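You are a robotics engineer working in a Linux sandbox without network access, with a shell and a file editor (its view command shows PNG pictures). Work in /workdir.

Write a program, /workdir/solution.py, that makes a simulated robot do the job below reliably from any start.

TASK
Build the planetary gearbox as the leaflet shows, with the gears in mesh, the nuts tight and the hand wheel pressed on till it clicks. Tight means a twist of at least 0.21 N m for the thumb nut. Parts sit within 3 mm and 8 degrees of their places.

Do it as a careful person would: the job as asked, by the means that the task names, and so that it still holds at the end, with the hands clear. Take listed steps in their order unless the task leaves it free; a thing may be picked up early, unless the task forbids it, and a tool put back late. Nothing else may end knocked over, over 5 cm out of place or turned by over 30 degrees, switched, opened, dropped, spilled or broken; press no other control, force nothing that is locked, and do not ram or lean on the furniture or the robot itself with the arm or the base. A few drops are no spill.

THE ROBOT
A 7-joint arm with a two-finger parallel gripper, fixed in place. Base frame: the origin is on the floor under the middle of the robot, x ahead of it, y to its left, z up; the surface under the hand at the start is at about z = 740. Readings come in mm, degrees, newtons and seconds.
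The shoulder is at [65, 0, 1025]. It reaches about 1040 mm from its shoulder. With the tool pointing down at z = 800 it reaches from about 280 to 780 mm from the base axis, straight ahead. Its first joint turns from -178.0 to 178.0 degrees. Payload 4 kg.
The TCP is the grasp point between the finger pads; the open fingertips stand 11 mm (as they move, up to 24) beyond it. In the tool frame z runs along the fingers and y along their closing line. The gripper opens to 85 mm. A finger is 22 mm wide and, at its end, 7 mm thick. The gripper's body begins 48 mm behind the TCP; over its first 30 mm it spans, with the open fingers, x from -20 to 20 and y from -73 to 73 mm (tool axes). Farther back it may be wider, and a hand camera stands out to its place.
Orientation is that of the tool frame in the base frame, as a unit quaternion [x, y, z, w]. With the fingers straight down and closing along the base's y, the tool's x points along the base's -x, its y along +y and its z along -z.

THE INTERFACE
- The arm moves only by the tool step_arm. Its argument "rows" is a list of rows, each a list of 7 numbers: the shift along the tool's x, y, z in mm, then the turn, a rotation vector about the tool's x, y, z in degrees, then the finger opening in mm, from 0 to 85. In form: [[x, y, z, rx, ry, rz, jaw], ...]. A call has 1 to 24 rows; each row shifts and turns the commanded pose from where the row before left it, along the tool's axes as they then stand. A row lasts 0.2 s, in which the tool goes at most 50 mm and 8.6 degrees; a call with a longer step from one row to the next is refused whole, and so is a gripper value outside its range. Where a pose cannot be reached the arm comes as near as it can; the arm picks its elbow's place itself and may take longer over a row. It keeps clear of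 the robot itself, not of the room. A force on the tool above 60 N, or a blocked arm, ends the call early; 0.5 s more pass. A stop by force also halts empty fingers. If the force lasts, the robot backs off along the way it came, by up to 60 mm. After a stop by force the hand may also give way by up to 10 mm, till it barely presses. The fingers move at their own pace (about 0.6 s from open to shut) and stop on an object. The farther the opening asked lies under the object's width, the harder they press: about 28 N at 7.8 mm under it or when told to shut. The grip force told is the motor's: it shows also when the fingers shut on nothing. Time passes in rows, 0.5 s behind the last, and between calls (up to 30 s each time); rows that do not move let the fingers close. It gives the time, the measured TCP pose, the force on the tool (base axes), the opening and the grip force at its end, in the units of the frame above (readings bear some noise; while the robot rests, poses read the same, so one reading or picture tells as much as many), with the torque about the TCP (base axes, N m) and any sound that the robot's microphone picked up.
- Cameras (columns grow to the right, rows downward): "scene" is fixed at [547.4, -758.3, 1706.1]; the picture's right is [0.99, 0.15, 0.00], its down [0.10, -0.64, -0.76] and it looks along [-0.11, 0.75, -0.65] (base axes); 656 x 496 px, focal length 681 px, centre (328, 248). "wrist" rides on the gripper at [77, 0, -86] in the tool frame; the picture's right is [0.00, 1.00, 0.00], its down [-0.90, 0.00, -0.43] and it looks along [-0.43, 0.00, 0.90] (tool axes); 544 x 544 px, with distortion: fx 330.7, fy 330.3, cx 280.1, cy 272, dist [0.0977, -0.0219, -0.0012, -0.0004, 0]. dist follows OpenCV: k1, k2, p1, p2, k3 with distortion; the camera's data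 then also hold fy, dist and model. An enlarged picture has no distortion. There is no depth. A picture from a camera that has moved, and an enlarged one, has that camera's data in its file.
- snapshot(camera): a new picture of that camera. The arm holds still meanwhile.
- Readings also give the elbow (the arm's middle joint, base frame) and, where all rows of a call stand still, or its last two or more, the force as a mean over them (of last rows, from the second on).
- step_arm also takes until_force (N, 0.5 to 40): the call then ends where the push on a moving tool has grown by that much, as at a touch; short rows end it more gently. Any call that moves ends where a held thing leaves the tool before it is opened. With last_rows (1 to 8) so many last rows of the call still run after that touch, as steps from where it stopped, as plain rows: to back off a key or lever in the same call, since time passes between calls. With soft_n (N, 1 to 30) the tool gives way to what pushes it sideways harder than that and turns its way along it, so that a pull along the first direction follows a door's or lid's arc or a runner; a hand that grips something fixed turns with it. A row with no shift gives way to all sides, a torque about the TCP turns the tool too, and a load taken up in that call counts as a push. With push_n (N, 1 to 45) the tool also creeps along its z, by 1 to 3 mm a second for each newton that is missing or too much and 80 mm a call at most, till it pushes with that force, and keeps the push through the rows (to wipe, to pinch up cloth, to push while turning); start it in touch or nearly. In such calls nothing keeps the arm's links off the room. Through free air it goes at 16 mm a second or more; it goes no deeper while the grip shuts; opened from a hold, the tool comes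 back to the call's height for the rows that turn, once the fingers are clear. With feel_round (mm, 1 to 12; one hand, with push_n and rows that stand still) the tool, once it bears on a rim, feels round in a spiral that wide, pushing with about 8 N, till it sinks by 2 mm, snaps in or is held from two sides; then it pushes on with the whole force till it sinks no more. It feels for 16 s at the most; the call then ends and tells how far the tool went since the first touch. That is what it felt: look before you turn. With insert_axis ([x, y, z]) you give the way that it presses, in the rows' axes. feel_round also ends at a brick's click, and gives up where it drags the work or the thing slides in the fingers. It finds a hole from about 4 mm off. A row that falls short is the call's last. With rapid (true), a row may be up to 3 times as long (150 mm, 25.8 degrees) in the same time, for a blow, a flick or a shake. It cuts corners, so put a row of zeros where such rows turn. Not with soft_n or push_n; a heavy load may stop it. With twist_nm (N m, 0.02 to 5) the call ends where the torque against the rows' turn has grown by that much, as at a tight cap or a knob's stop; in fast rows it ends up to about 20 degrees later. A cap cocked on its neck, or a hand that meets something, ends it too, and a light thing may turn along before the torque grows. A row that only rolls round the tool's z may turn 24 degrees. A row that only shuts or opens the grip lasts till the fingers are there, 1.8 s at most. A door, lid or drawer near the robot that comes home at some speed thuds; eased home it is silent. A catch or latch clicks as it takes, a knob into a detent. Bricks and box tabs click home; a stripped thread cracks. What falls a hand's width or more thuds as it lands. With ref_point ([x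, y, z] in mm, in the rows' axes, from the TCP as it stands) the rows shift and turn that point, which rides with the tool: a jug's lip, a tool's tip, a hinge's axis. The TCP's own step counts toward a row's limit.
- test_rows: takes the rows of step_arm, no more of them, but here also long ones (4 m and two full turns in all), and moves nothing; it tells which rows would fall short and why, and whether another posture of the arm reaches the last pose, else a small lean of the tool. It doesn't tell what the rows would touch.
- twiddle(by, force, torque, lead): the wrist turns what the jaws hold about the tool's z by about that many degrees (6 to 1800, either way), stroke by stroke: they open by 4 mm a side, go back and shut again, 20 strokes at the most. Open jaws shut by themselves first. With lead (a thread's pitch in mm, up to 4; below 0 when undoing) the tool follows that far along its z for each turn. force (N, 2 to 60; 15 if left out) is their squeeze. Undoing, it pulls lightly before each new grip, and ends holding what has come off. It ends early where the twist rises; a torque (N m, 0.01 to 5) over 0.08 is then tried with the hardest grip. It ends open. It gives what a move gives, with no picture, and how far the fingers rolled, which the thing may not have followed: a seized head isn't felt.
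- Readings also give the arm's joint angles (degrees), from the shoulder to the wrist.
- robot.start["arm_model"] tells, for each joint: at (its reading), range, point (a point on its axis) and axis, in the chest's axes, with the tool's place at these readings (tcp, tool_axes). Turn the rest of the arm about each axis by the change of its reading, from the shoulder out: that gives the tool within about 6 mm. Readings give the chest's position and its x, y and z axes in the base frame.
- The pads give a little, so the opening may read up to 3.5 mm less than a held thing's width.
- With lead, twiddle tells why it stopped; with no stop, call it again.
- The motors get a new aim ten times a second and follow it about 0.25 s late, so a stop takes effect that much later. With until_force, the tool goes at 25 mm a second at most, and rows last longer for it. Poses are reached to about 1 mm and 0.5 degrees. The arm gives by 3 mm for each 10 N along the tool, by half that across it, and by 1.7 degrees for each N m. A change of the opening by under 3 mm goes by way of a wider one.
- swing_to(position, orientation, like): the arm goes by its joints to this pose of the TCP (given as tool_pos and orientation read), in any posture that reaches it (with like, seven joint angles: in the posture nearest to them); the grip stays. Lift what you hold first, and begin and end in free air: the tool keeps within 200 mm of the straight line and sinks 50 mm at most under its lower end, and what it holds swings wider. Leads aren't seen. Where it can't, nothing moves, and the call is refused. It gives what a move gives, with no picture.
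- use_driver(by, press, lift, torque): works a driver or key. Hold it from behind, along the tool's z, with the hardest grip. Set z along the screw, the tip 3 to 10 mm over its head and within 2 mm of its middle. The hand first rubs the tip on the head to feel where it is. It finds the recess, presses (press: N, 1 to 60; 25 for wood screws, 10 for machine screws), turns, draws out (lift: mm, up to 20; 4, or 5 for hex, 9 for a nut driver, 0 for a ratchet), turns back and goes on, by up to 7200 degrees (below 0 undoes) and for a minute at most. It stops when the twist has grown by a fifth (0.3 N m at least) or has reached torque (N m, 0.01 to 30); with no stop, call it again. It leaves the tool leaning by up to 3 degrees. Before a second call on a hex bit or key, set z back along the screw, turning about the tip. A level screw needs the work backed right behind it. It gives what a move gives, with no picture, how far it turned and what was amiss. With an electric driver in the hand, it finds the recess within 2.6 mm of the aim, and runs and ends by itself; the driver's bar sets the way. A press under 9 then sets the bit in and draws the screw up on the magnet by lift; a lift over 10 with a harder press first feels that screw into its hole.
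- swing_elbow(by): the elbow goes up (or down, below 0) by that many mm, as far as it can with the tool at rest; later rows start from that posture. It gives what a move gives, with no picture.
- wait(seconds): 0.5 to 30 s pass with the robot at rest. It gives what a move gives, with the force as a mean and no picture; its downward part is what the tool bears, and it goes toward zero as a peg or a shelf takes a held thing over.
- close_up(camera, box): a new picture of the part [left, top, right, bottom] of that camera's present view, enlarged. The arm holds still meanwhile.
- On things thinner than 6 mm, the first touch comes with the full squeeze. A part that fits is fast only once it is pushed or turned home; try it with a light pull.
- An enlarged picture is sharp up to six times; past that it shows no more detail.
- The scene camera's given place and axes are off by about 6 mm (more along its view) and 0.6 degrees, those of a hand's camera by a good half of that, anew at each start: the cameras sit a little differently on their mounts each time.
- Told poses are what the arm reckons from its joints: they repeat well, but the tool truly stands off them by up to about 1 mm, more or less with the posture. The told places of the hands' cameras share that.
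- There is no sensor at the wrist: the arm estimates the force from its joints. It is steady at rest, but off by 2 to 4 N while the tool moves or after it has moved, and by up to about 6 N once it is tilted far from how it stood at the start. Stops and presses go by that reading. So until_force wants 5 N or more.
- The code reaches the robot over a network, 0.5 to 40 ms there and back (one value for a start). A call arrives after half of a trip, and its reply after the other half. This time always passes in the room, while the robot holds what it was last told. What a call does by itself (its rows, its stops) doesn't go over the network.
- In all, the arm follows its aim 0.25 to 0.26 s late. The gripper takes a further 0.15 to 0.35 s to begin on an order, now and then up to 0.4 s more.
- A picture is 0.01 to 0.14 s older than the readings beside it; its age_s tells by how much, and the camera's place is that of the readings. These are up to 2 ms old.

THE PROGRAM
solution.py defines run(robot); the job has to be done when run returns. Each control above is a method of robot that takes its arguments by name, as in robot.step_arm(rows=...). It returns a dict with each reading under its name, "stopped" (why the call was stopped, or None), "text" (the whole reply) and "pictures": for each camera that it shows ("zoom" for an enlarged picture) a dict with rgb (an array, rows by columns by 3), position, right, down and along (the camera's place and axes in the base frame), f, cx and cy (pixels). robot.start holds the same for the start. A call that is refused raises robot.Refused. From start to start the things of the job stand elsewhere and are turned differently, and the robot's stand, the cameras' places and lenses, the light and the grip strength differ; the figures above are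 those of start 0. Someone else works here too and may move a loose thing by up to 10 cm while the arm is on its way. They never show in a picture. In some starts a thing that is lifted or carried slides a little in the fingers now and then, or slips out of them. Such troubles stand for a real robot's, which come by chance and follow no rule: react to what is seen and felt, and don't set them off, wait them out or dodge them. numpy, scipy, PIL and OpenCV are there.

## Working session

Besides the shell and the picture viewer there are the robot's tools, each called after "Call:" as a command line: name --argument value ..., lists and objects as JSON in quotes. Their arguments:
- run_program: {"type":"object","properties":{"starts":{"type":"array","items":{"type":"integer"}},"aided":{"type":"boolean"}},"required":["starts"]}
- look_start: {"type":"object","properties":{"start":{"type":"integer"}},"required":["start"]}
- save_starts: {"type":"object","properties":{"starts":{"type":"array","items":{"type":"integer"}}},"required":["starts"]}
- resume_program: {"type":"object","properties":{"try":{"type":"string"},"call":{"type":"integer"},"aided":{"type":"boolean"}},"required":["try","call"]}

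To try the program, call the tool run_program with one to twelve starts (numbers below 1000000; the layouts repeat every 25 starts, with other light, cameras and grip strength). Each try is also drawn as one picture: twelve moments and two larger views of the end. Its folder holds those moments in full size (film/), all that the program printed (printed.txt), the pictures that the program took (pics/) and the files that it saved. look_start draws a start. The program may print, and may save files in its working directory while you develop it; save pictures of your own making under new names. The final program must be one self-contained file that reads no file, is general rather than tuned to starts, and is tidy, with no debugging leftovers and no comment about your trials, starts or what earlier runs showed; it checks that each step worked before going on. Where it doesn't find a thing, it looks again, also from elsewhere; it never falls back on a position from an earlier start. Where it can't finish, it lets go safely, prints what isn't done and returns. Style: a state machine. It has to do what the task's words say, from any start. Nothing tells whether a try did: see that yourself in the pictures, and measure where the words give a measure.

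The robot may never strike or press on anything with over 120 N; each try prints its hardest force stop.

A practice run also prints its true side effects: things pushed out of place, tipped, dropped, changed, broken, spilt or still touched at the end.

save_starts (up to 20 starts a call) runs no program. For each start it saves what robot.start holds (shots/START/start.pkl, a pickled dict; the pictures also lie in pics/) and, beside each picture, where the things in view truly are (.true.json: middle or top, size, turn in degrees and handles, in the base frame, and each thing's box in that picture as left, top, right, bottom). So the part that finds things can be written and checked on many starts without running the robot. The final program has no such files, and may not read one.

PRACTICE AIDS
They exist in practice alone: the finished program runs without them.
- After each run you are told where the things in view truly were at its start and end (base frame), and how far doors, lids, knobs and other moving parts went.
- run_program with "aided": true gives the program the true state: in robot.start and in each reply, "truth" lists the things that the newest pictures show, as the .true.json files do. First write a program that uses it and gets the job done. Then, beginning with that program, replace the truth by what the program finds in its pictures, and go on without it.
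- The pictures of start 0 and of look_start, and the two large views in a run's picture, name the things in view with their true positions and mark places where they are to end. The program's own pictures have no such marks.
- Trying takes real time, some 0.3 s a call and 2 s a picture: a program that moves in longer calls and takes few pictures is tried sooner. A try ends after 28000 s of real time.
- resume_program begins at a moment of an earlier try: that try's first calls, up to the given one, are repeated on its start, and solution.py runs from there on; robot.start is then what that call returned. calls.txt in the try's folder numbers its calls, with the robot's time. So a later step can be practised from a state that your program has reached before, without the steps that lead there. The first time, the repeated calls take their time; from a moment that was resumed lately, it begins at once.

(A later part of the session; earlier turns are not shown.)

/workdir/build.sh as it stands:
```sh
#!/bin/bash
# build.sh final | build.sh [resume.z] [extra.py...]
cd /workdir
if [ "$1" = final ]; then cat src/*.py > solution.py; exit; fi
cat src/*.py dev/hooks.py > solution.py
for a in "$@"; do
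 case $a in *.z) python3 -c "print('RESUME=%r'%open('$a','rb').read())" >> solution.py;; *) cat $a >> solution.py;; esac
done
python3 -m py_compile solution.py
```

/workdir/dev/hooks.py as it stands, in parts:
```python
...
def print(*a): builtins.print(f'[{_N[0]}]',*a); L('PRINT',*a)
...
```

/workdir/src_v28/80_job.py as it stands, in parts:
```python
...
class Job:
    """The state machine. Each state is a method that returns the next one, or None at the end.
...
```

Call:
run_program --starts '[12,13,14,15,16,17,18,19,20,21,22,23]'

```text
start 12: the program ran to its end; ended at 1361 s after 608 calls; force stops 0; side effects: none; picture: runs/029_start12/film.png
truly, at the start (base frame, mm): planet carrier middle [106.0, 560.0, 759.0], turned -156.0 degrees; ring gear middle [224.0, 675.0, 748.0], turned -35.0 degrees; sun gear middle [37.0, 697.0, 773.0], turned 38.0 degrees; bearing bridge middle [509.0, 294.0, 744.0], turned -39.0 degrees; planet gear middle [-138.0, 709.0, 755.0], turned -67.0 degrees; planet bush middle [175.0, 503.0, 755.0], turned 45.0 degrees; spacer middle [508.0, 148.0, 750.0], turned 38.0 degrees; planet gear middle [116.0, 860.0, 755.0], turned -170.0 degrees; planet bush middle [446.0, 217.0, 755.0], turned -118.0 degrees; spacer middle [424.0, 153.0, 750.0], turned -49.0 degrees; planet gear middle [-55.0, 620.0, 755.0], turned 17.0 degrees; planet bush middle [541.0, 61.0, 755.0], turned -159.0 degrees; spacer middle [355.0, 200.0, 750.0], turned -88.0 degrees; thumb nut middle [335.0, 253.0, 747.0], turned -37.0 degrees; thumb nut middle [754.0, 355.0, 747.0], turned -29.0 degrees; thumb nut middle [613.0, 185.0, 747.0], turned -61.0 degrees
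truly, at the end (base frame, mm): planet carrier middle [348.0, 480.0, 771.0], turned -165.0 degrees; ring gear middle [339.0, 481.0, 769.0], turned -45.0 degrees; sun gear middle [346.0, 488.0, 795.0], turned 59.0 degrees; bearing bridge middle [333.0, 475.0, 802.0], turned -45.0 degrees; planet gear middle [311.0, 498.0, 776.0], turned -165.0 degrees; planet bush middle [311.0, 498.0, 776.0], turned -56.0 degrees; spacer middle [418.0, 469.0, 787.0], turned 76.0 degrees; planet gear middle [372.0, 513.0, 776.0], turned -164.0 degrees; planet bush middle [355.0, 454.0, 776.0], turned -64.0 degrees; planet gear middle [355.0, 454.0, 776.0], turned -14.0 degrees; planet bush middle [372.0, 513.0, 776.0], turned -88.0 degrees; spacer middle [294.0, 436.0, 787.0], turned 3.0 degrees; thumb nut middle [294.0, 436.0, 813.0], turned -54.0 degrees; thumb nut middle [327.0, 560.0, 813.0], turned -155.0 degrees; thumb nut middle [418.0, 469.0, 813.0], turned 58.0 degrees; hand wheel middle [346.0, 488.0, 826.0], turned -120.0 degrees
spacer: not under the hand
the gearbox is built

start 13: the program ran to its end; ended at 1477 s after 706 calls; force stops 0; side effects: none; picture: runs/029_start13/film.png
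truly, at the start (base frame, mm): planet carrier middle [178.0, 495.0, 759.0], turned 120.0 degrees; ring gear middle [319.0, 685.0, 748.0], turned 29.0 degrees; sun gear middle [133.0, 729.0, 773.0], turned -120.0 degrees; bearing bridge middle [589.0, 340.0, 744.0], turned -72.0 degrees; planet gear middle [-94.0, 693.0, 755.0], turned -151.0 degrees; planet bush middle [531.0, 532.0, 755.0], turned 129.0 degrees; spacer middle [529.0, 19.0, 750.0], turned 169.0 degrees; planet gear middle [116.0, 813.0, 755.0], turned -138.0 degrees; planet bush middle [297.0, 290.0, 755.0], turned -99.0 degrees; spacer middle [314.0, 338.0, 750.0], turned 105.0 degrees; planet gear middle [58.0, 524.0, 755.0], turned -79.0 degrees; planet bush middle [717.0, 183.0, 755.0], turned -43.0 degrees; spacer middle [707.0, 46.0, 750.0], turned -108.0 degrees; thumb nut middle [219.0, 366.0, 747.0], turned 10.0 degrees; thumb nut middle [519.0, 85.0, 747.0], turned -131.0 degrees; thumb nut middle [311.0, 239.0, 747.0], turned -70.0 degrees
truly, at the end (base frame, mm): planet carrier middle [384.0, 444.0, 771.0], turned -165.0 degrees; ring gear middle [375.0, 446.0, 769.0], turned -45.0 degrees; sun gear middle [382.0, 452.0, 795.0], turned 148.0 degrees; bearing bridge middle [369.0, 439.0, 802.0], turned -45.0 degrees; planet gear middle [347.0, 462.0, 776.0], turned 106.0 degrees; planet bush middle [408.0, 478.0, 776.0], turned 153.0 degrees; planet gear middle [408.0, 478.0, 776.0], turned -164.0 degrees; planet bush middle [347.0, 462.0, 776.0], turned -126.0 degrees; spacer middle [330.0, 400.0, 787.0], turned 86.0 degrees; planet gear middle [391.0, 418.0, 776.0], turned -74.0 degrees; planet bush middle [391.0, 418.0, 776.0], turned 19.0 degrees; spacer middle [454.0, 434.0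, 787.0], turned -26.0 degrees; thumb nut middle [362.0, 524.0, 813.0], turned -146.0 degrees; thumb nut middle [453.0, 434.0, 813.0], turned -15.0 degrees; thumb nut middle [329.0, 400.0, 813.0], turned -96.0 degrees; hand wheel middle [382.0, 453.0, 827.0], turned 31.0 degrees
spacer: slipped from the fingers
the gearbox is built

start 14: the program ran to its end; ended at 1790 s after 844 calls; force stops 0; side effects: none; picture: runs/029_start14/film.png
truly, at the start (base frame, mm): planet carrier middle [270.0, 442.0, 759.0], turned -66.0 degrees; ring gear middle [298.0, 789.0, 748.0], turned 138.0 degrees; sun gear middle [234.0, 557.0, 773.0], turned -167.0 degrees; bearing bridge middle [576.0, 354.0, 744.0], turned -127.0 degrees; planet gear middle [189.0, 677.0, 755.0], turned 32.0 degrees; planet bush middle [503.0, 193.0, 755.0], turned 130.0 degrees; spacer middle [421.0, 285.0, 750.0], turned -135.0 degrees; planet gear middle [76.0, 741.0, 755.0], turned -126.0 degrees; planet bush middle [355.0, 366.0, 755.0], turned 57.0 degrees; spacer middle [374.0, 335.0, 750.0], turned 129.0 degrees; planet gear middle [-16.0, 697.0, 755.0], turned -126.0 degrees; planet bush middle [521.0, 539.0, 755.0], turned -30.0 degrees; spacer middle [773.0, 451.0, 750.0], turned -116.0 degrees; thumb nut middle [512.0, 125.0, 747.0], turned 42.0 degrees; thumb nut middle [450.0, 185.0, 747.0], turned 161.0 degrees; thumb nut middle [715.0, 239.0, 747.0], turned -69.0 degrees
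truly, at the end (base frame, mm): planet carrier middle [388.0, 530.0, 771.0], turned -45.0 degrees; ring gear middle [391.0, 521.0, 769.0], turned 75.0 degrees; sun gear middle [382.0, 523.0, 795.0], turned -119.0 degrees; bearing bridge middle [377.0, 541.0, 802.0], turned -165.0 degrees; planet gear middle [407.0, 549.0, 776.0], turned 15.0 degrees; spacer middle [363.0, 595.0, 787.0], turned -141.0 degrees; planet gear middle [347.0, 533.0, 776.0], turned 165.0 degrees; planet bush middle [348.0, 533.0, 776.0], turned -18.0 degrees; spacer middle [330.0, 471.0, 787.0], turned -142.0 degrees; planet gear middle [392.0, 489.0, 776.0], turned -135.0 degrees; planet bush middle [392.0, 489.0, 776.0], turned -95.0 degrees; thumb nut middle [363.0, 595.0, 813.0], turned 12.0 degrees; thumb nut middle [330.0, 471.0, 813.0], turned 165.0 degrees; thumb nut middle [453.0, 504.0, 813.0], turned 48.0 degrees; hand wheel middle [383.0, 523.0, 827.0], turned -101.0 degrees
planet bush: slipped from the fingers
planet bush: not seen standing there
planet bush: slipped from the fingers
thumb nut: stuck above its seat
thumb nut: the arm fell short
thumb nut: stuck above its seat
the gearbox is built

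start 15: the program ran to its end; ended at 1304 s after 574 calls; force stops 0; side effects: none; picture: runs/029_start15/film.png
truly, at the start (base frame, mm): planet carrier middle [155.0, 370.0, 759.0], turned -132.0 degrees; ring gear middle [106.0, 549.0, 748.0], turned 39.0 degrees; sun gear middle [36.0, 709.0, 773.0], turned 114.0 degrees; bearing bridge middle [471.0, 316.0, 744.0], turned -37.0 degrees; planet gear middle [-124.0, 717.0, 755.0], turned 170.0 degrees; planet bush middle [231.0, 306.0, 755.0], turned 16.0 degrees; spacer middle [540.0, 201.0, 750.0], turned -65.0 degrees; planet gear middle [-23.0, 603.0, 755.0], turned -83.0 degrees; planet bush middle [392.0, 123.0, 755.0], turned 88.0 degrees; spacer middle [521.0, 116.0, 750.0], turned 3.0 degrees; planet gear middle [-24.0, 493.0, 755.0], turned 26.0 degrees; planet bush middle [567.0, 405.0, 755.0], turned -83.0 degrees; spacer middle [571.0, 135.0, 750.0], turned -12.0 degrees; thumb nut middle [599.0, 227.0, 747.0], turned -136.0 degrees; thumb nut middle [243.0, 220.0, 747.0], turned 75.0 degrees; thumb nut middle [676.0, 268.0, 747.0], turned -178.0 degrees
truly, at the end (base frame, mm): planet carrier middle [317.0, 459.0, 771.0], turned -45.0 degrees; ring gear middle [320.0, 451.0, 769.0], turned 75.0 degrees; sun gear middle [311.0, 453.0, 795.0], turned 89.0 degrees; bearing bridge middle [298.0, 440.0, 802.0], turned -45.0 degrees; planet gear middle [337.0, 479.0, 776.0], turned 136.0 degrees; planet bush middle [276.0, 463.0, 776.0], turned -31.0 degrees; spacer middle [383.0, 434.0, 787.0], turned -20.0 degrees; planet gear middle [276.0, 463.0, 776.0], turned -165.0 degrees; planet bush middle [320.0, 418.0, 776.0], turned 165.0 degrees; spacer middle [259.0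, 401.0, 787.0], turned 120.0 degrees; planet gear middle [320.0, 419.0, 776.0], turned 15.0 degrees; planet bush middle [337.0, 478.0, 776.0], turned -76.0 degrees; thumb nut middle [382.0, 434.0, 813.0], turned -27.0 degrees; thumb nut middle [259.0, 400.0, 813.0], turned 51.0 degrees; thumb nut middle [292.0, 524.0, 813.0], turned -137.0 degrees; hand wheel middle [311.0, 453.0, 827.0], turned -61.0 degrees
the gearbox is built

start 16: the program ran to its end; ended at 1553 s after 755 calls; force stops 0; side effects: none; picture: runs/029_start16/film.png
truly, at the start (base frame, mm): planet carrier middle [101.0, 473.0, 759.0], turned -121.0 degrees; ring gear middle [212.0, 632.0, 748.0], turned 28.0 degrees; sun gear middle [429.0, 651.0, 773.0], turned -152.0 degrees; bearing bridge middle [621.0, 345.0, 744.0], turned 41.0 degrees; planet gear middle [22.0, 776.0, 755.0], turned -152.0 degrees; planet bush middle [282.0, 269.0, 755.0], turned -98.0 degrees; spacer middle [475.0, 157.0, 750.0], turned 57.0 degrees; planet gear middle [12.0, 583.0, 755.0], turned -133.0 degrees; planet bush middle [561.0, 140.0, 755.0], turned -41.0 degrees; spacer middle [298.0, 326.0, 750.0], turned -37.0 degrees; planet gear middle [268.0, 876.0, 755.0], turned -161.0 degrees; planet bush middle [631.0, 212.0, 755.0], turned -9.0 degrees; spacer middle [519.0, 178.0, 750.0], turned -144.0 degrees; thumb nut middle [575.0, 228.0, 747.0], turned -9.0 degrees; thumb nut middle [752.0, 321.0, 747.0], turned 146.0 degrees; thumb nut middle [654.0, 172.0, 747.0], turned -137.0 degrees
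truly, at the end (base frame, mm): planet carrier middle [388.0, 459.0, 771.0], turned -44.0 degrees; ring gear middle [391.0, 451.0, 769.0], turned 75.0 degrees; sun gear middle [382.0, 453.0, 795.0], turned -116.0 degrees; bearing bridge middle [399.0, 448.0, 802.0], turned 75.0 degrees; planet gear middle [346.0, 462.0, 776.0], turned 133.0 degrees; planet bush middle [346.0, 462.0, 776.0], turned -139.0 degrees; planet gear middle [392.0, 419.0, 776.0], turned -137.0 degrees; planet bush middle [392.0, 418.0, 776.0], turned 18.0 degrees; spacer middle [330.0, 401.0, 787.0], turned -33.0 degrees; planet gear middle [407.0, 479.0, 776.0], turned -167.0 degrees; planet bush middle [407.0, 479.0, 776.0], turned 80.0 degrees; spacer middle [453.0, 434.0, 787.0], turned -95.0 degrees; thumb nut middle [329.0, 400.0, 813.0], turned 1.0 degrees; thumb nut middle [362.0, 524.0, 813.0], turned 24.0 degrees; thumb nut middle [453.0, 434.0, 813.0], turned -18.0 degrees; hand wheel middle [382.0, 453.0, 827.0], turned -147.0 degrees
the gearbox is built

start 17: the program ran to its end; ended at 1327 s after 583 calls; force stops 0; side effects: none; picture: runs/029_start17/film.png
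truly, at the start (base frame, mm): planet carrier middle [220.0, 398.0, 759.0], turned -69.0 degrees; ring gear middle [328.0, 520.0, 748.0], turned -148.0 degrees; sun gear middle [183.0, 636.0, 773.0], turned -136.0 degrees; bearing bridge middle [723.0, 251.0, 744.0], turned 136.0 degrees; planet gear middle [321.0, 273.0, 755.0], turned -111.0 degrees; planet bush middle [318.0, 366.0, 755.0], turned 79.0 degrees; spacer middle [688.0, 116.0, 750.0], turned 86.0 degrees; planet gear middle [117.0, 544.0, 755.0], turned -122.0 degrees; planet bush middle [627.0, 410.0, 755.0], turned 72.0 degrees; spacer middle [375.0, 224.0, 750.0], turned -84.0 degrees; planet gear middle [278.0, 668.0, 755.0], turned 153.0 degrees; planet bush middle [591.0, -23.0, 755.0], turned 124.0 degrees; spacer middle [485.0, 193.0, 750.0], turned -76.0 degrees; thumb nut middle [843.0, 127.0, 747.0], turned -85.0 degrees; thumb nut middle [611.0, 48.0, 747.0], turned -148.0 degrees; thumb nut middle [456.0, 73.0, 747.0], turned 132.0 degrees
truly, at the end (base frame, mm): planet carrier middle [494.0, 353.0, 771.0], turned -46.0 degrees; ring gear middle [485.0, 356.0, 769.0], turned -165.0 degrees; sun gear middle [487.0, 346.0, 795.0], turned -154.0 degrees; bearing bridge middle [483.0, 365.0, 802.0], turned -165.0 degrees; planet gear middle [496.0, 311.0, 776.0], turned -73.0 degrees; planet bush middle [453.0, 356.0, 776.0], turned 80.0 degrees; spacer middle [560.0, 327.0, 787.0], turned 155.0 degrees; planet gear middle [453.0, 356.0, 776.0], turned 167.0 degrees; planet bush middle [513.0, 371.0, 776.0], turned 74.0 degrees; spacer middle [435.0, 294.0, 787.0], turned -70.0 degrees; planet gear middle [513.0, 371.0, 776.0], turned 106.0 degrees; planet bush middle [496.0, 311.0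, 776.0], turned -165.0 degrees; thumb nut middle [559.0, 328.0, 813.0], turned 35.0 degrees; thumb nut middle [469.0, 418.0, 813.0], turned 99.0 degrees; thumb nut middle [435.0, 294.0, 813.0], turned 125.0 degrees; hand wheel middle [488.0, 346.0, 827.0], turned -70.0 degrees
planet carrier: not under the hand
planet carrier: slipped from the fingers
the gearbox is built

start 18: the program ran to its end; ended at 1422 s after 647 calls; force stops 0; side effects: none; picture: runs/029_start18/film.png
truly, at the start (base frame, mm): planet carrier middle [192.0, 531.0, 759.0], turned 146.0 degrees; ring gear middle [373.0, 629.0, 748.0], turned -121.0 degrees; sun gear middle [251.0, 808.0, 773.0], turned 110.0 degrees; bearing bridge middle [618.0, 277.0, 744.0], turned 118.0 degrees; planet gear middle [178.0, 408.0, 755.0], turned -79.0 degrees; planet bush middle [698.0, 68.0, 755.0], turned 66.0 degrees; spacer middle [579.0, 18.0, 750.0], turned -163.0 degrees; planet gear middle [132.0, 804.0, 755.0], turned 104.0 degrees; planet bush middle [547.0, 497.0, 755.0], turned 115.0 degrees; spacer middle [507.0, 191.0, 750.0], turned 104.0 degrees; planet gear middle [8.0, 653.0, 755.0], turned -34.0 degrees; planet bush middle [748.0, 214.0, 755.0], turned 126.0 degrees; spacer middle [411.0, 169.0, 750.0], turned -22.0 degrees; thumb nut middle [481.0, 118.0, 747.0], turned -167.0 degrees; thumb nut middle [786.0, 324.0, 747.0], turned 148.0 degrees; thumb nut middle [632.0, 65.0, 747.0], turned -35.0 degrees
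truly, at the end (base frame, mm): planet carrier middle [444.0, 385.0, 771.0], turned 74.0 degrees; ring gear middle [462.0, 380.0, 769.0], turned 75.0 degrees; sun gear middle [453.0, 382.0, 795.0], turned 145.0 degrees; bearing bridge middle [448.0, 400.0, 802.0], turned -165.0 degrees; planet gear middle [462.0, 348.0, 776.0], turned -72.0 degrees; planet bush middle [461.0, 348.0, 776.0], turned 133.0 degrees; planet gear middle [479.0, 408.0, 776.0], turned 47.0 degrees; planet bush middle [478.0, 407.0, 776.0], turned 103.0 degrees; spacer middle [433.0, 454.0, 787.0], turned 108.0 degrees; planet gear middle [418.0, 392.0, 776.0], turned -132.0 degrees; planet bush middle [419.0, 392.0, 776.0], turned 111.0 degrees; spacer middle [400.0, 330.0, 787.0], turned -6.0 degrees; thumb nut middle [400.0, 330.0, 813.0], turned -166.0 degrees; thumb nut middle [433.0, 453.0, 813.0], turned 38.0 degrees; thumb nut middle [524.0, 363.0, 813.0], turned 91.0 degrees; hand wheel middle [453.0, 382.0, 827.0], turned 128.0 degrees
ring gear: not under the hand
the gearbox is built

start 19: the program ran to its end; ended at 1354 s after 598 calls; force stops 0; side effects: none; picture: runs/029_start19/film.png
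truly, at the start (base frame, mm): planet carrier middle [130.0, 437.0, 759.0], turned -64.0 degrees; ring gear middle [42.0, 713.0, 748.0], turned -100.0 degrees; sun gear middle [89.0, 538.0, 773.0], turned -58.0 degrees; bearing bridge middle [520.0, 284.0, 744.0], turned 30.0 degrees; planet gear middle [-28.0, 535.0, 755.0], turned 23.0 degrees; planet bush middle [399.0, 603.0, 755.0], turned -116.0 degrees; spacer middle [425.0, 108.0, 750.0], turned 89.0 degrees; planet gear middle [300.0, 586.0, 755.0], turned 56.0 degrees; planet bush middle [445.0, 141.0, 755.0], turned -167.0 degrees; spacer middle [426.0, 190.0, 750.0], turned 147.0 degrees; planet gear middle [216.0, 514.0, 755.0], turned -151.0 degrees; planet bush middle [318.0, 293.0, 755.0], turned 149.0 degrees; spacer middle [487.0, 45.0, 750.0], turned 66.0 degrees; thumb nut middle [590.0, 47.0, 747.0], turned 170.0 degrees; thumb nut middle [657.0, 225.0, 747.0], turned 111.0 degrees; thumb nut middle [335.0, 229.0, 747.0], turned -29.0 degrees
truly, at the end (base frame, mm): planet carrier middle [353.0, 424.0, 771.0], turned -46.0 degrees; ring gear middle [344.0, 426.0, 769.0], turned -165.0 degrees; sun gear middle [346.0, 417.0, 795.0], turned -94.0 degrees; bearing bridge middle [364.0, 412.0, 802.0], turned 75.0 degrees; planet gear middle [355.0, 382.0, 776.0], turned 17.0 degrees; planet bush middle [372.0, 442.0, 776.0], turned -144.0 degrees; spacer middle [294.0, 365.0, 787.0], turned 124.0 degrees; planet gear middle [372.0, 442.0, 776.0], turned 47.0 degrees; planet bush middle [355.0, 382.0, 776.0], turned -116.0 degrees; planet gear middle [312.0, 427.0, 776.0], turned 137.0 degrees; planet bush middle [312.0, 427.0, 776.0], turned 114.0 degrees; spacer middle [418.0, 398.0,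 787.0], turned 136.0 degrees; thumb nut middle [327.0, 489.0, 813.0], turned 79.0 degrees; thumb nut middle [418.0, 398.0, 813.0], turned -147.0 degrees; thumb nut middle [294.0, 365.0, 813.0], turned -51.0 degrees; hand wheel middle [346.0, 417.0, 827.0], turned 179.0 degrees
planet gear: not under the hand
the gearbox is built

start 20: the program ran to its end; ended at 1665 s after 802 calls; force stops 0; side effects: none; picture: runs/029_start20/film.png
truly, at the start (base frame, mm): planet carrier middle [205.0, 468.0, 759.0], turned -17.0 degrees; ring gear middle [241.0, 654.0, 748.0], turned -52.0 degrees; sun gear middle [159.0, 796.0, 773.0], turned -179.0 degrees; bearing bridge middle [574.0, 248.0, 744.0], turned 46.0 degrees; planet gear middle [-33.0, 666.0, 755.0], turned 178.0 degrees; planet bush middle [551.0, 458.0, 755.0], turned -72.0 degrees; spacer middle [294.0, 292.0, 750.0], turned -178.0 degrees; planet gear middle [76.0, 754.0, 755.0], turned -15.0 degrees; planet bush middle [534.0, 539.0, 755.0], turned 85.0 degrees; spacer middle [814.0, 242.0, 750.0], turned 35.0 degrees; planet gear middle [62.0, 517.0, 755.0], turned 49.0 degrees; planet bush middle [664.0, 155.0, 755.0], turned 43.0 degrees; spacer middle [743.0, 207.0, 750.0], turned 37.0 degrees; thumb nut middle [802.0, 108.0, 747.0], turned -69.0 degrees; thumb nut middle [675.0, 33.0, 747.0], turned -86.0 degrees; thumb nut middle [622.0, 102.0, 747.0], turned 108.0 degrees
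truly, at the end (base frame, mm): planet carrier middle [373.0, 455.0, 771.0], turned 75.0 degrees; ring gear middle [375.0, 446.0, 769.0], turned -45.0 degrees; sun gear middle [382.0, 452.0, 795.0], turned -178.0 degrees; bearing bridge middle [399.0, 448.0, 802.0], turned 75.0 degrees; planet gear middle [346.0, 461.0, 776.0], turned 74.0 degrees; planet bush middle [391.0, 418.0, 776.0], turned -79.0 degrees; planet gear middle [407.0, 478.0, 776.0], turned -46.0 degrees; planet bush middle [407.0, 478.0, 776.0], turned 74.0 degrees; planet gear middle [391.0, 418.0, 776.0], turned 44.0 degrees; planet bush middle [347.0, 462.0, 776.0], turned 45.0 degrees; thumb nut middle [453.0, 434.0, 813.0], turned -167.0 degrees; thumb nut middle [329.0, 400.0, 813.0], turned -61.0 degrees; thumb nut middle [362.0, 524.0, 813.0], turned -3.0 degrees; hand wheel middle [382.0, 453.0, 827.0], turned -32.0 degrees; leaflet middle [599.0, 690.0, 873.0], turned -44.0 degrees
planet bush: slipped from the fingers
planet bush: slipped from the fingers
sun gear: slipped from the fingers
thumb nut: not under the hand
thumb nut: slipped from the fingers
thumb nut: stuck above its seat
thumb nut: off the middle of the fingers
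the gearbox is built

start 21: the program ran to its end; ended at 1361 s after 609 calls; force stops 0; side effects: none; picture: runs/029_start21/film.png
truly, at the start (base frame, mm): planet carrier middle [179.0, 430.0, 759.0], turned -112.0 degrees; ring gear middle [367.0, 624.0, 748.0], turned 141.0 degrees; sun gear middle [573.0, 502.0, 773.0], turned -179.0 degrees; bearing bridge middle [667.0, 312.0, 744.0], turned -58.0 degrees; planet gear middle [224.0, 807.0, 755.0], turned -113.0 degrees; planet bush middle [271.0, 405.0, 755.0], turned -9.0 degrees; spacer middle [258.0, 327.0, 750.0], turned 25.0 degrees; planet gear middle [197.0, 701.0, 755.0], turned -161.0 degrees; planet bush middle [468.0, 223.0, 755.0], turned -31.0 degrees; spacer middle [634.0, 187.0, 750.0], turned -61.0 degrees; planet gear middle [83.0, 657.0, 755.0], turned -117.0 degrees; planet bush middle [747.0, 17.0, 755.0], turned -136.0 degrees; spacer middle [443.0, 191.0, 750.0], turned 90.0 degrees; thumb nut middle [675.0, 54.0, 747.0], turned 64.0 degrees; thumb nut middle [644.0, 6.0, 747.0], turned -79.0 degrees; thumb nut middle [545.0, 78.0, 747.0], turned 149.0 degrees
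truly, at the end (base frame, mm): planet carrier middle [455.0, 373.0, 771.0], turned -166.0 degrees; ring gear middle [462.0, 380.0, 769.0], turned 75.0 degrees; sun gear middle [453.0, 382.0, 795.0], turned 145.0 degrees; bearing bridge middle [439.0, 369.0, 802.0], turned -45.0 degrees; planet gear middle [478.0, 407.0, 776.0], turned -162.0 degrees; planet bush middle [418.0, 391.0, 776.0], turned -51.0 degrees; planet gear middle [462.0, 347.0, 776.0], turned -162.0 degrees; planet bush middle [461.0, 347.0, 776.0], turned -56.0 degrees; spacer middle [525.0, 363.0, 787.0], turned -18.0 degrees; planet gear middle [418.0, 392.0, 776.0], turned 167.0 degrees; planet bush middle [479.0, 407.0, 776.0], turned -96.0 degrees; spacer middle [401.0, 329.0, 787.0], turned 14.0 degrees; thumb nut middle [524.0, 363.0, 813.0], turned -179.0 degrees; thumb nut middle [433.0, 453.0, 813.0], turned -167.0 degrees; thumb nut middle [400.0, 330.0, 813.0], turned 149.0 degrees; hand wheel middle [453.0, 382.0, 827.0], turned -12.0 degrees
thumb nut: not between the fingers
the gearbox is built

start 22: the program ran to its end; ended at 1001 s after 537 calls; force stops 0; side effects: gb sun on the floor; picture: runs/029_start22/film.png
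truly, at the start (base frame, mm): planet carrier middle [488.0, 630.0, 759.0], turned -113.0 degrees; ring gear middle [642.0, 414.0, 748.0], turned -176.0 degrees; sun gear middle [303.0, 462.0, 773.0], turned 154.0 degrees; bearing bridge middle [661.0, -85.0, 744.0], turned 90.0 degrees; planet gear middle [605.0, 538.0, 755.0], turned -85.0 degrees; planet bush middle [351.0, -96.0, 755.0], turned 29.0 degrees; spacer middle [372.0, -291.0, 750.0], turned -1.0 degrees; planet gear middle [463.0, 454.0, 755.0], turned -89.0 degrees; planet bush middle [458.0, 36.0, 755.0], turned 112.0 degrees; spacer middle [395.0, 187.0, 750.0], turned 157.0 degrees; planet gear middle [507.0, 391.0, 755.0], turned 175.0 degrees; planet bush middle [400.0, 145.0, 755.0], turned -139.0 degrees; spacer middle [364.0, 279.0, 750.0], turned -38.0 degrees; thumb nut middle [554.0, 35.0, 747.0], turned 68.0 degrees; thumb nut middle [604.0, 42.0, 747.0], turned -167.0 degrees; thumb nut middle [690.0, -229.0, 747.0], turned -97.0 degrees
truly, at the end (base frame, mm): planet carrier middle [549.0, 200.0, 771.0], turned -90.0 degrees; ring gear middle [544.0, 208.0, 770.0], turned 150.0 degrees; bearing bridge middle [661.0, -85.0, 744.0], turned 90.0 degrees; planet gear middle [576.0, 200.0, 776.0], turned -121.0 degrees; planet bush middle [522.0, 169.0, 776.0], turned 92.0 degrees; spacer middle [372.0, -291.0, 750.0], turned -1.0 degrees; planet gear middle [522.0, 168.0, 776.0], turned -91.0 degrees; planet bush middle [576.0, 200.0, 776.0], turned 160.0 degrees; spacer middle [395.0, 187.0, 750.0], turned 157.0 degrees; planet gear middle [522.0, 230.0, 776.0], turned 89.0 degrees; planet bush middle [522.0, 231.0, 776.0], turned 143.0 degrees; spacer middle [364.0, 279.0,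 750.0], turned -38.0 degrees; thumb nut middle [554.0, 35.0, 747.0], turned 68.0 degrees; thumb nut middle [604.0, 42.0, 747.0], turned -167.0 degrees; thumb nut middle [690.0, -229.0, 747.0], turned -97.0 degrees; hand wheel middle [468.0, -167.0, 749.0], turned 151.0 degrees
sun gear: not in sight
sun gear: not in sight
sun gear: not in sight
sun gear: not in sight
not done: sun gear, spacer, spacer, spacer, bearing bridge, thumb nut, thumb nut, thumb nut, hand wheel

start 23: the program ran to its end; ended at 1453 s after 661 calls; force stops 0; side effects: none; picture: runs/029_start23/film.png
truly, at the start (base frame, mm): planet carrier middle [469.0, 489.0, 759.0], turned 0.0 degrees; ring gear middle [626.0, 508.0, 748.0], turned -99.0 degrees; sun gear middle [581.0, 706.0, 773.0], turned 28.0 degrees; bearing bridge middle [681.0, 66.0, 744.0], turned -161.0 degrees; planet gear middle [661.0, 643.0, 755.0], turned -171.0 degrees; planet bush middle [552.0, -88.0, 755.0], turned -23.0 degrees; spacer middle [502.0, -56.0, 750.0], turned -84.0 degrees; planet gear middle [425.0, 766.0, 755.0], turned 158.0 degrees; planet bush middle [478.0, -256.0, 755.0], turned 51.0 degrees; spacer middle [468.0, 130.0, 750.0], turned 78.0 degrees; planet gear middle [460.0, 632.0, 755.0], turned 150.0 degrees; planet bush middle [442.0, -53.0, 755.0], turned 37.0 degrees; spacer middle [474.0, 63.0, 750.0], turned -144.0 degrees; thumb nut middle [692.0, -81.0, 747.0], turned 150.0 degrees; thumb nut middle [361.0, 60.0, 747.0], turned 47.0 degrees; thumb nut middle [705.0, -195.0, 747.0], turned -124.0 degrees
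truly, at the end (base frame, mm): planet carrier middle [586.0, 258.0, 771.0], turned 29.0 degrees; ring gear middle [581.0, 250.0, 769.0], turned -90.0 degrees; sun gear middle [590.0, 250.0, 795.0], turned 41.0 degrees; bearing bridge middle [599.0, 266.0, 802.0], turned 150.0 degrees; planet gear middle [627.0, 250.0, 776.0], turned -178.0 degrees; planet bush middle [627.0, 250.0, 776.0], turned 44.0 degrees; planet gear middle [573.0, 282.0, 776.0], turned 62.0 degrees; planet bush middle [572.0, 220.0, 776.0], turned 135.0 degrees; spacer middle [516.0, 250.0, 787.0], turned 63.0 degrees; planet gear middle [572.0, 220.0, 776.0], turned 151.0 degrees; planet bush middle [573.0, 282.0, 776.0], turned 33.0 degrees; spacer middle [627.0, 314.0, 787.0], turned -178.0 degrees; thumb nut middle [627.0, 314.0, 813.0], turned 167.0 degrees; thumb nut middle [516.0, 250.0, 813.0], turned 10.0 degrees; thumb nut middle [627.0, 186.0, 813.0], turned -17.0 degrees; hand wheel middle [590.0, 250.0, 827.0], turned -32.0 degrees
thumb nut: stuck above its seat
thumb nut: not under the hand
the gearbox is built
```

```bash
cd /workdir; cp solution.py final_029.py; ls runs/029_start22 runs/029_start22/film; ls runs/029_start22/pics | wc -l; head -c 1500 runs/029_start22/calls.txt
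```

```text
runs/029_start22:
calls.txt
film
film.png
pics
printed.txt
solution.py

runs/029_start22/film:
00_0s.png
01_44s.png
02_66s.png
03_122s.png
04_174s.png
05_243s.png
06_302s.png
07_416s.png
08_582s.png
09_771s.png
10_864s.png
11_1001s.png
310
1 1.4 s step_arm
2 9.2 s swing_to
3 12.3 s step_arm
4 13.5 s wait
5 13.6 s snapshot
6 15.7 s step_arm
7 16.9 s wait
8 17.0 s snapshot
9 18.9 s step_arm
10 20.2 s wait
11 20.2 s snapshot
12 22.9 s step_arm
13 24.2 s wait
14 24.2 s snapshot
15 26.6 s step_arm
16 27.8 s wait
17 27.8 s snapshot
18 29.8 s step_arm
19 31.1 s wait
20 31.1 s snapshot
21 33.1 s step_arm
22 34.3 s wait
23 34.3 s snapshot
24 37.1 s step_arm
25 38.3 s wait
26 38.4 s snapshot
27 40.5 s step_arm
28 41.7 s wait
29 41.7 s snapshot
30 43.8 s step_arm
31 49.3 s step_arm
32 50.5 s wait
33 50.6 s close_up
34 53.1 s step_arm
35 54.4 s wait
36 54.4 s close_up
37 57.2 s step_arm
38 58.5 s wait
39 58.5 s close_up
40 61.2 s step_arm
41 62.5 s wait
42 62.5 s close_up
43 65.1 s step_arm
44 66.3 s wait
45 66.4 s close_up
46 87.4 s step_arm
47 88.7 s wait
48 88.7 s snapshot
49 93.4 s step_arm
50 94.7 s wait
51 94.7 s snapshot
52 99.1 s step_arm
53 100.4 s wait
54 100.4 s snapshot
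55 102.0 s close_up
56 107.0 s step_arm
57 108.3 s wait
58 108.3 s close_up
59 109.3 s step_arm
60 111.6 s step_arm
61 113.0 s step_arm
62 113.9 s step_arm
63 116.4 s step_arm
64 117.6 s wait
65 117.7 s close_up
66 118.6 s step_arm
67 122.1 s step_arm
68 123.5 s step_arm
69 124.8 s step_arm
70 132.3 s step_arm
71 140.3 s swing_to
72 145.3 s step_arm
73 146.5 s wait
74 146.5 s snapshot
75 147.8 s close_up
76 150.6 s step_arm
77 151.8 s wait
78 151.8 s close_up
79 152.8 s step_arm
80 155.2 s step_arm
81 156.7 s step_arm
82 157.9 s step_arm
83 163.
```

View /workdir/runs/029_start22/film.png

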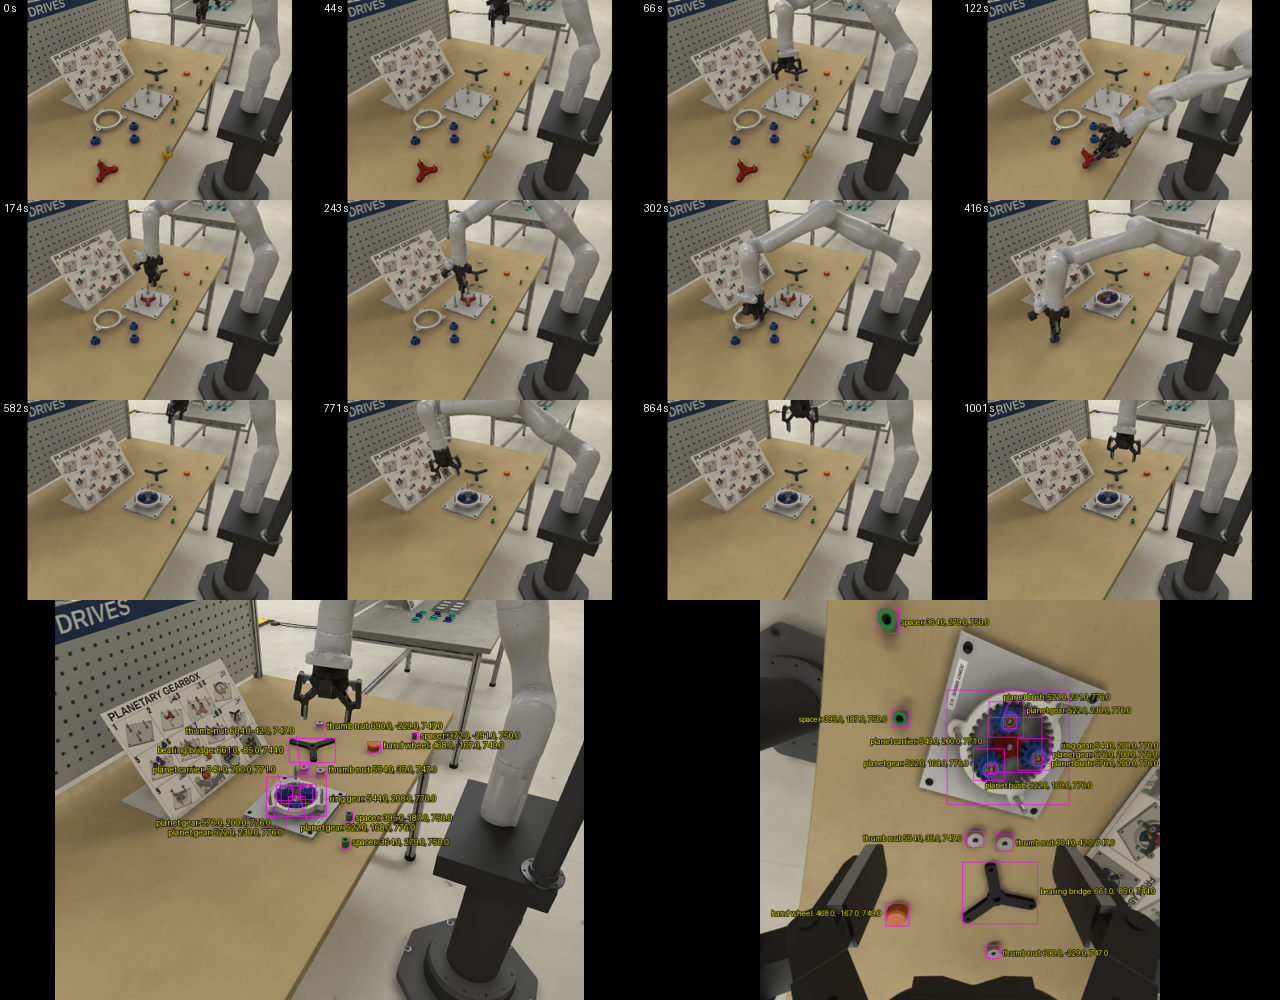

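```bash
cd /workdir && ls runs/029_start22/pics | head -50 | tr '\n' ' '; python3 - <<'E'
from PIL import Image
import glob
fs=sorted(glob.glob('runs/029_start22/pics/*.png'))
sel=['runs/029_start22/film/02_66s.png','runs/029_start22/film/03_122s.png']+[fs[i] for i in (4,5,6,16,17,18,19,20,21)]
print(sel)
W=Image.new('RGB',(1600,1200))
for k,f in enumerate(sel):
    im=Image.open(f).convert('RGB'); im.thumbnail((400,400)); W.paste(im,(k%4*400,k//4*400))
W.save('tmp/a.png')
E
```

```text
000_scene.json 000_scene.png 000_wrist.json 000_wrist.png 006_wrist.json 006_wrist.png 010_wrist.json 010_wrist.png 013_wrist.json 013_wrist.png 017_wrist.json 017_wrist.png 020_wrist.json 020_wrist.png 024_wrist.json 024_wrist.png 027_wrist.json 027_wrist.png 031_wrist.json 031_wrist.png 034_wrist.json 034_wrist.png 040_zoom.json 040_zoom.png 044_zoom.json 044_zoom.png 047_zoom.json 047_zoom.png 051_zoom.json 051_zoom.png 055_zoom.json 055_zoom.png 059_wrist.json 059_wrist.png 063_wrist.json 063_wrist.png 067_wrist.json 067_wrist.png 068_zoom.json 068_zoom.png 072_zoom.json 072_zoom.png 080_zoom.json 080_zoom.png 092_wrist.json 092_wrist.png 093_zoom.json 093_zoom.png 097_zoom.json 097_zoom.png ['runs/029_start22/film/02_66s.png', 'runs/029_start22/film/03_122s.png', 'runs/029_start22/pics/013_wrist.png', 'runs/029_start22/pics/017_wrist.png', 'runs/029_start22/pics/020_wrist.png', 'runs/029_start22/pics/059_wrist.png', 'runs/029_start22/pics/063_wrist.png', 'runs/029_start22/pics/067_wrist.png', 'runs/029_start22/pics/068_zoom.png', 'runs/029_start22/pics/072_zoom.png', 'runs/029_start22/pics/080_zoom.png']
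```

View /workdir/tmp/a.png

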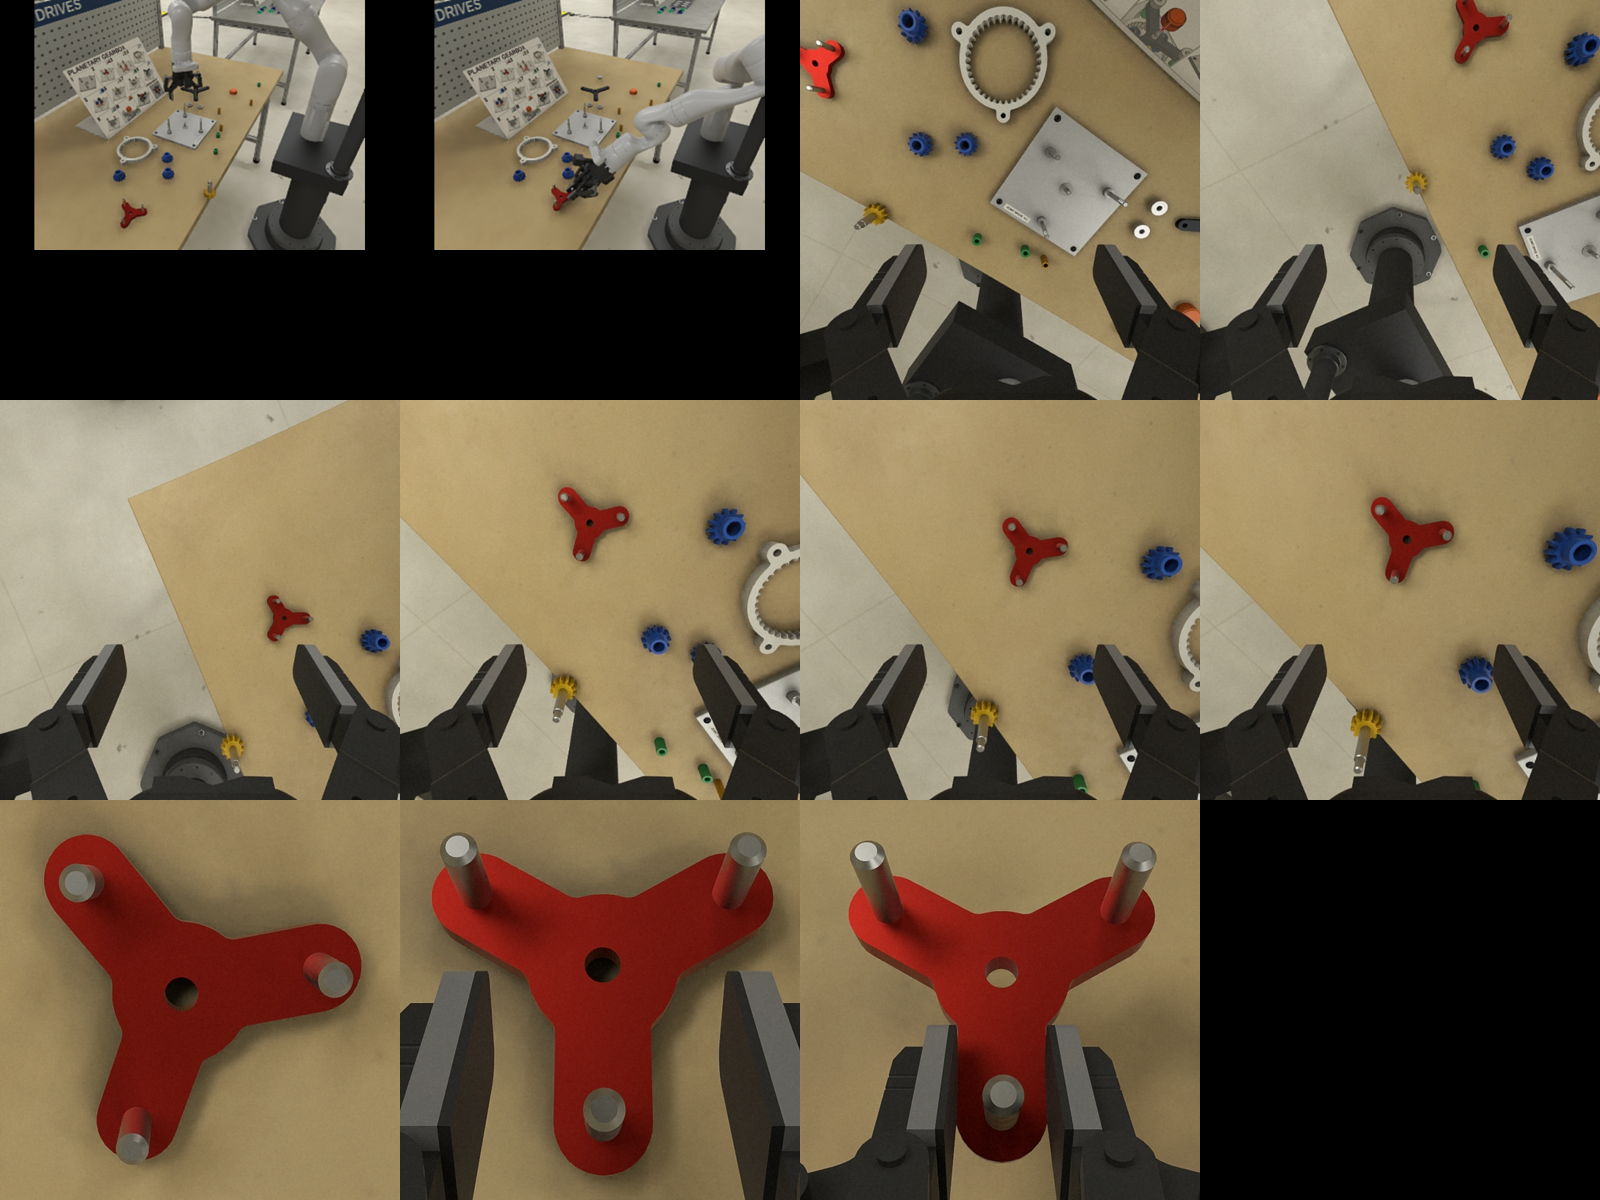

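```bash
cd /workdir && cat dev/hooks.py lg.sh; cat > dev/x11.py <<'E'
_acc=Job.accept
def _a(self):
    _acc(self); return None
Job.accept=_a
E
./build.sh dev/x11.py
```

```text
# ================= DEV HOOKS (not in the final program)
import pickle, time, sys, builtins
np.set_printoptions(precision=2,suppress=True,linewidth=200)
_LOG=open('dev.log','w'); _N=[0]; _J=[None]; _V=[0]; _T0=time.time()
def L(*a): builtins.print(f'[{_N[0]}]',*a,file=_LOG,flush=True)
def print(*a): builtins.print(f'[{_N[0]}]',*a); L('PRINT',*a)
class _R:
    def __init__(s,r): s.r=r; s.start=r.start; s.Refused=r.Refused
    def __getattr__(s,n):
        f=getattr(s.r,n)
        def g(**k):
            _N[0]+=1
            try: r=f(**k)
            except s.Refused as e: L('REFUSED',n,e); raise
            if n in('snapshot','close_up'):
                s.truth=r.get('truth')
            elif n not in('wait','test_rows'):
                o={a:b for a,b in k.items() if a not in('rows','position','orientation','like')}
                known=('clock','tool_pos','orientation','wrist_force','torque','width','finger_force','joint angles','elbow','chest','joints allow')
                extra=[l for l in r['text'].split('\n') if not l.startswith(known)]
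                ex=' | '.join(extra).replace("the force on the tool changed by as much as was asked; the commanded pose now lies on the row's line, as far along as the tool got",'TOUCH')
                L(' ',n if n!='step_arm' else f"mv{len(k['rows'])}",o or '',f"t={r['clock']}",r['tool_pos'],'F',r['wrist_force'],'M',r['torque'],'w',r['width'],r['finger_force'],'q',[round(x) for x in r['joint angles']],ex)
            elif n=='wait':
                extra=[l for l in r['text'].split('\n') if not l.startswith(('clock','tool_pos','orientation','wrist_force','torque','width','finger_force','joint angles','elbow','chest','joints allow'))]
                if extra: L('  wait',extra)
            return r
        return g
_view=Eye.view
def _v(self,pic):
    v=_view(self,pic); v.n=_N[0]
    meta={k:x for k,x in pic.items() if k!='rgb'}
    pickle.dump(dict(meta=meta,png=cv2.imencode('.png',v.rgb)[1],mount=self.mount,tool=v.tool,w=self.arm.width,truth=getattr(self.robot,'truth',None)),open(f'v{v.n:04d}.pkl','wb'))
    return v
Eye.view=_v
_refine=refine
def refine(views,shape,T,sigma=LEVEL,**o):
    U,q=_refine(views,shape,T,sigma,**o); v=views[0]; fn=sys._getframe(1).f_code.co_name
    if not v.dist.any() and hasattr(v,'n') and fn not in('find_held','<listcomp>','find_fallen'):
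        name=next((p.name for p in PARTS if p.shape is shape),'plate')
        L('   fit',fn,name,f'q={q:.2f}',U[:3,3],f'yaw {yaw_of(U):.2f} tilt {tilt_of(U):.2f}','d',untwist(inv(T)@U))
        with open('fits.pkl','ab') as f: pickle.dump((v.n,fn,name,T,U,q),f)
    return U,q
_h=Job.height
def _height(self):
    h=_h(self)
    if h<10 and getattr(self,'_n',0)!=_N[0]:
        self._n=_N[0]; L('   offset',(inv(self.arm.T)@self.target)[:3,3]-self.load.T[:3,3],'aim',untwist(inv(self.arm.T)@self.arm.aim)[:3])
    return h
Job.height=_height
def _dump(job):
    ids={id(p):('P',i) for i,p in enumerate(PARTS)}; ids[id(job.robot)]=('R',0)
    ids.update({id(c):('C',c.__name__) for c in globals().values() if isinstance(c,type) and c.__module__==Job.__module__})
    def flat(o,memo):
        if id(o) in ids: return ('@',)+ids[id(o)]
        if isinstance(o,(list,tuple)): return type(o)(flat(x,memo) for x in o)
        if isinstance(o,Shape): return ('@','B',0)
        if id(type(o)) in ids:
            if id(o) not in memo:
                memo[id(o)]=d={'@cls':type(o).__name__}; d.update({k:flat(x,memo) for k,x in vars(o).items()})
                if isinstance(o,View): d.update(rgb=None,_slopes=None,_fields={})
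                if isinstance(o,Arm): d.update(reply=None)
            return memo[id(o)]
        return o
    return flat(job,{})
def _load(d,robot):
    memo={}
    def up(o):
        if isinstance(o,tuple) and len(o)==3 and isinstance(o[0],str) and o[0]=='@':
            return PARTS[o[2]] if o[1]=='P' else robot if o[1]=='R' else None
        if isinstance(o,(list,tuple)): return type(o)(up(x) for x in o)
        if isinstance(o,dict) and '@cls' in o:
            if id(o) not in memo:
                memo[id(o)]=x=object.__new__(globals()[o['@cls']]); vars(x).update({k:up(y) for k,y in o.items() if k!='@cls'})
            return memo[id(o)]
        return o
    job=up(d)
    if job.bench and job.bench.boards:
        sh,B,_=leaflet_board(*job.bench.plan.leaflet(job.bench.plate)); job.bench.boards=[(sh,B)]
    return job
STOP=lambda job,state: False
RESUME=None
def run(robot):
    import zlib
    robot=_R(robot)
    if RESUME:
        n,name,d=pickle.loads(zlib.decompress(RESUME)); job=_load(d,robot); job.arm.read(robot.r.wait(seconds=0.5)); _N[0]=n+1; state=getattr(job,name)
        for k,x in vars(Job.__new__(Job)).items(): vars(job).setdefault(k,x)
    else:
        job=Job(robot); state=job.survey
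    _J[0]=job
    while state is not None:
        st=job.step
        L('STATE',state.__name__,(job.steps.index(st),st.part.name) if st else '',f'real {time.time()-_T0:.0f}')
        if state.__name__ in('choose','grasp','carry','aim','screw','press','look_round','seek','set_down'):
            open(f's{_N[0]:04d}_{state.__name__}.z','wb').write(zlib.compress(pickle.dumps((_N[0],state.__name__,_dump(job)))))
        if state.__name__=='insert': L('   load',untwist(job.load.T@pose(yaw=-yaw_of(DOWN@job.load.T))@DOWN),'target',untwist(inv(job.bench.plate@st.seat)@job.target))
        if state.__name__=='grasp' and not job.thing.standing(): L('   THING',job.thing.middle(),round(tilt_of(job.thing.T)),[(t['centre'],t['tilt']) for t in getattr(robot,'truth',None) or [] if t['name']==st.part.name])
        if STOP(job,state): break
        prev=state; state=job.advance(state) if hasattr(job,'advance') else state()
        if prev.__name__=='take_stock' and job.bench: L('   mount',untwist(job.eye.mount),'plate',untwist(job.bench.plate),[(t.part.name,*np.round(t.T[:2,3]).astype(int).tolist(),round(t.quality,2)) for t in job.bench.loose])
        if prev.__name__=='accept': L('   seated',untwist(inv(job.bench.plate@st.seat)@job.thing.T))
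    if state is None: job.finish()
_grip=Pilot.grip
def _g(self,thing):
    t=time.time(); g=_grip(self,thing)
    if g is None or not g.fits or time.time()-t>1.5: L('   grip',f'{time.time()-t:.1f}s',*(() if g is None else ('w',g.width,g.opening,'rest',g.tilt,'askew',round(tilt_of(g.tool@DOWN)),'fits',g.fits,self.arm.coordinates(thing.T@g.tool).round())))
    return g
Pilot.grip=_g
_ff=find_fallen
def find_fallen(views,paints,part,spot,reach,others):
    t=time.time(); th=_ff(views,paints,part,spot,reach,others)
    L('   FALLEN',[v.n for v in views],spot.round().tolist(),f'q={th.quality:.2f}',th.middle(),round(tilt_of(th.T)),f'{time.time()-t:.0f}s',[(t['centre'],t['tilt']) for t in getattr(_J[0].robot,'truth',None) or [] if t['name']==part.name])
    with open('fits.pkl','ab') as f:
        for v in views: pickle.dump((v.n,'fallen',part.name,th.T,th.T,th.quality),f)
    return th
_fh=find_held
def find_held(view,paint,load):
    th=_fh(view,paint,load); L('   held',load.part.name,f'q={th.quality:.2f}',th.T[:3,3]-load.T[:3,3],untwist(th.T@inv(load.T))[3:])
    with open('fits.pkl','ab') as f: pickle.dump((view.n,'look_at_load',load.part.name,view.tool@load.T,view.tool@th.T,th.quality),f)
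    return th
Step.fastened=False
_wr=Arm.wring
def _w(self,*a):
    t=_wr(self,*a); L('   WRING',a,f'{t:.3f}'); return t
Arm.wring=_w
#!/bin/bash
# lg.sh RUNPREFIX from to
awk -F'[][]' -v a=$2 -v b=$3 '$2>=a && $2<=b' /workdir/runs/$1*/dev.log | grep -v "wait \['mean force[^']*'\]$" | sed -E "s/ M \[[^]]*\]//; s/ t=[0-9.]*//; s/mean force: \[[^]]*\]//; s/'until_force'/uf/; s/ +/ /g" | if [ -z "$4" ]; then sed -E 's/ q \[[^]]*\]//'; else cat; fi | cut -c1-260
```

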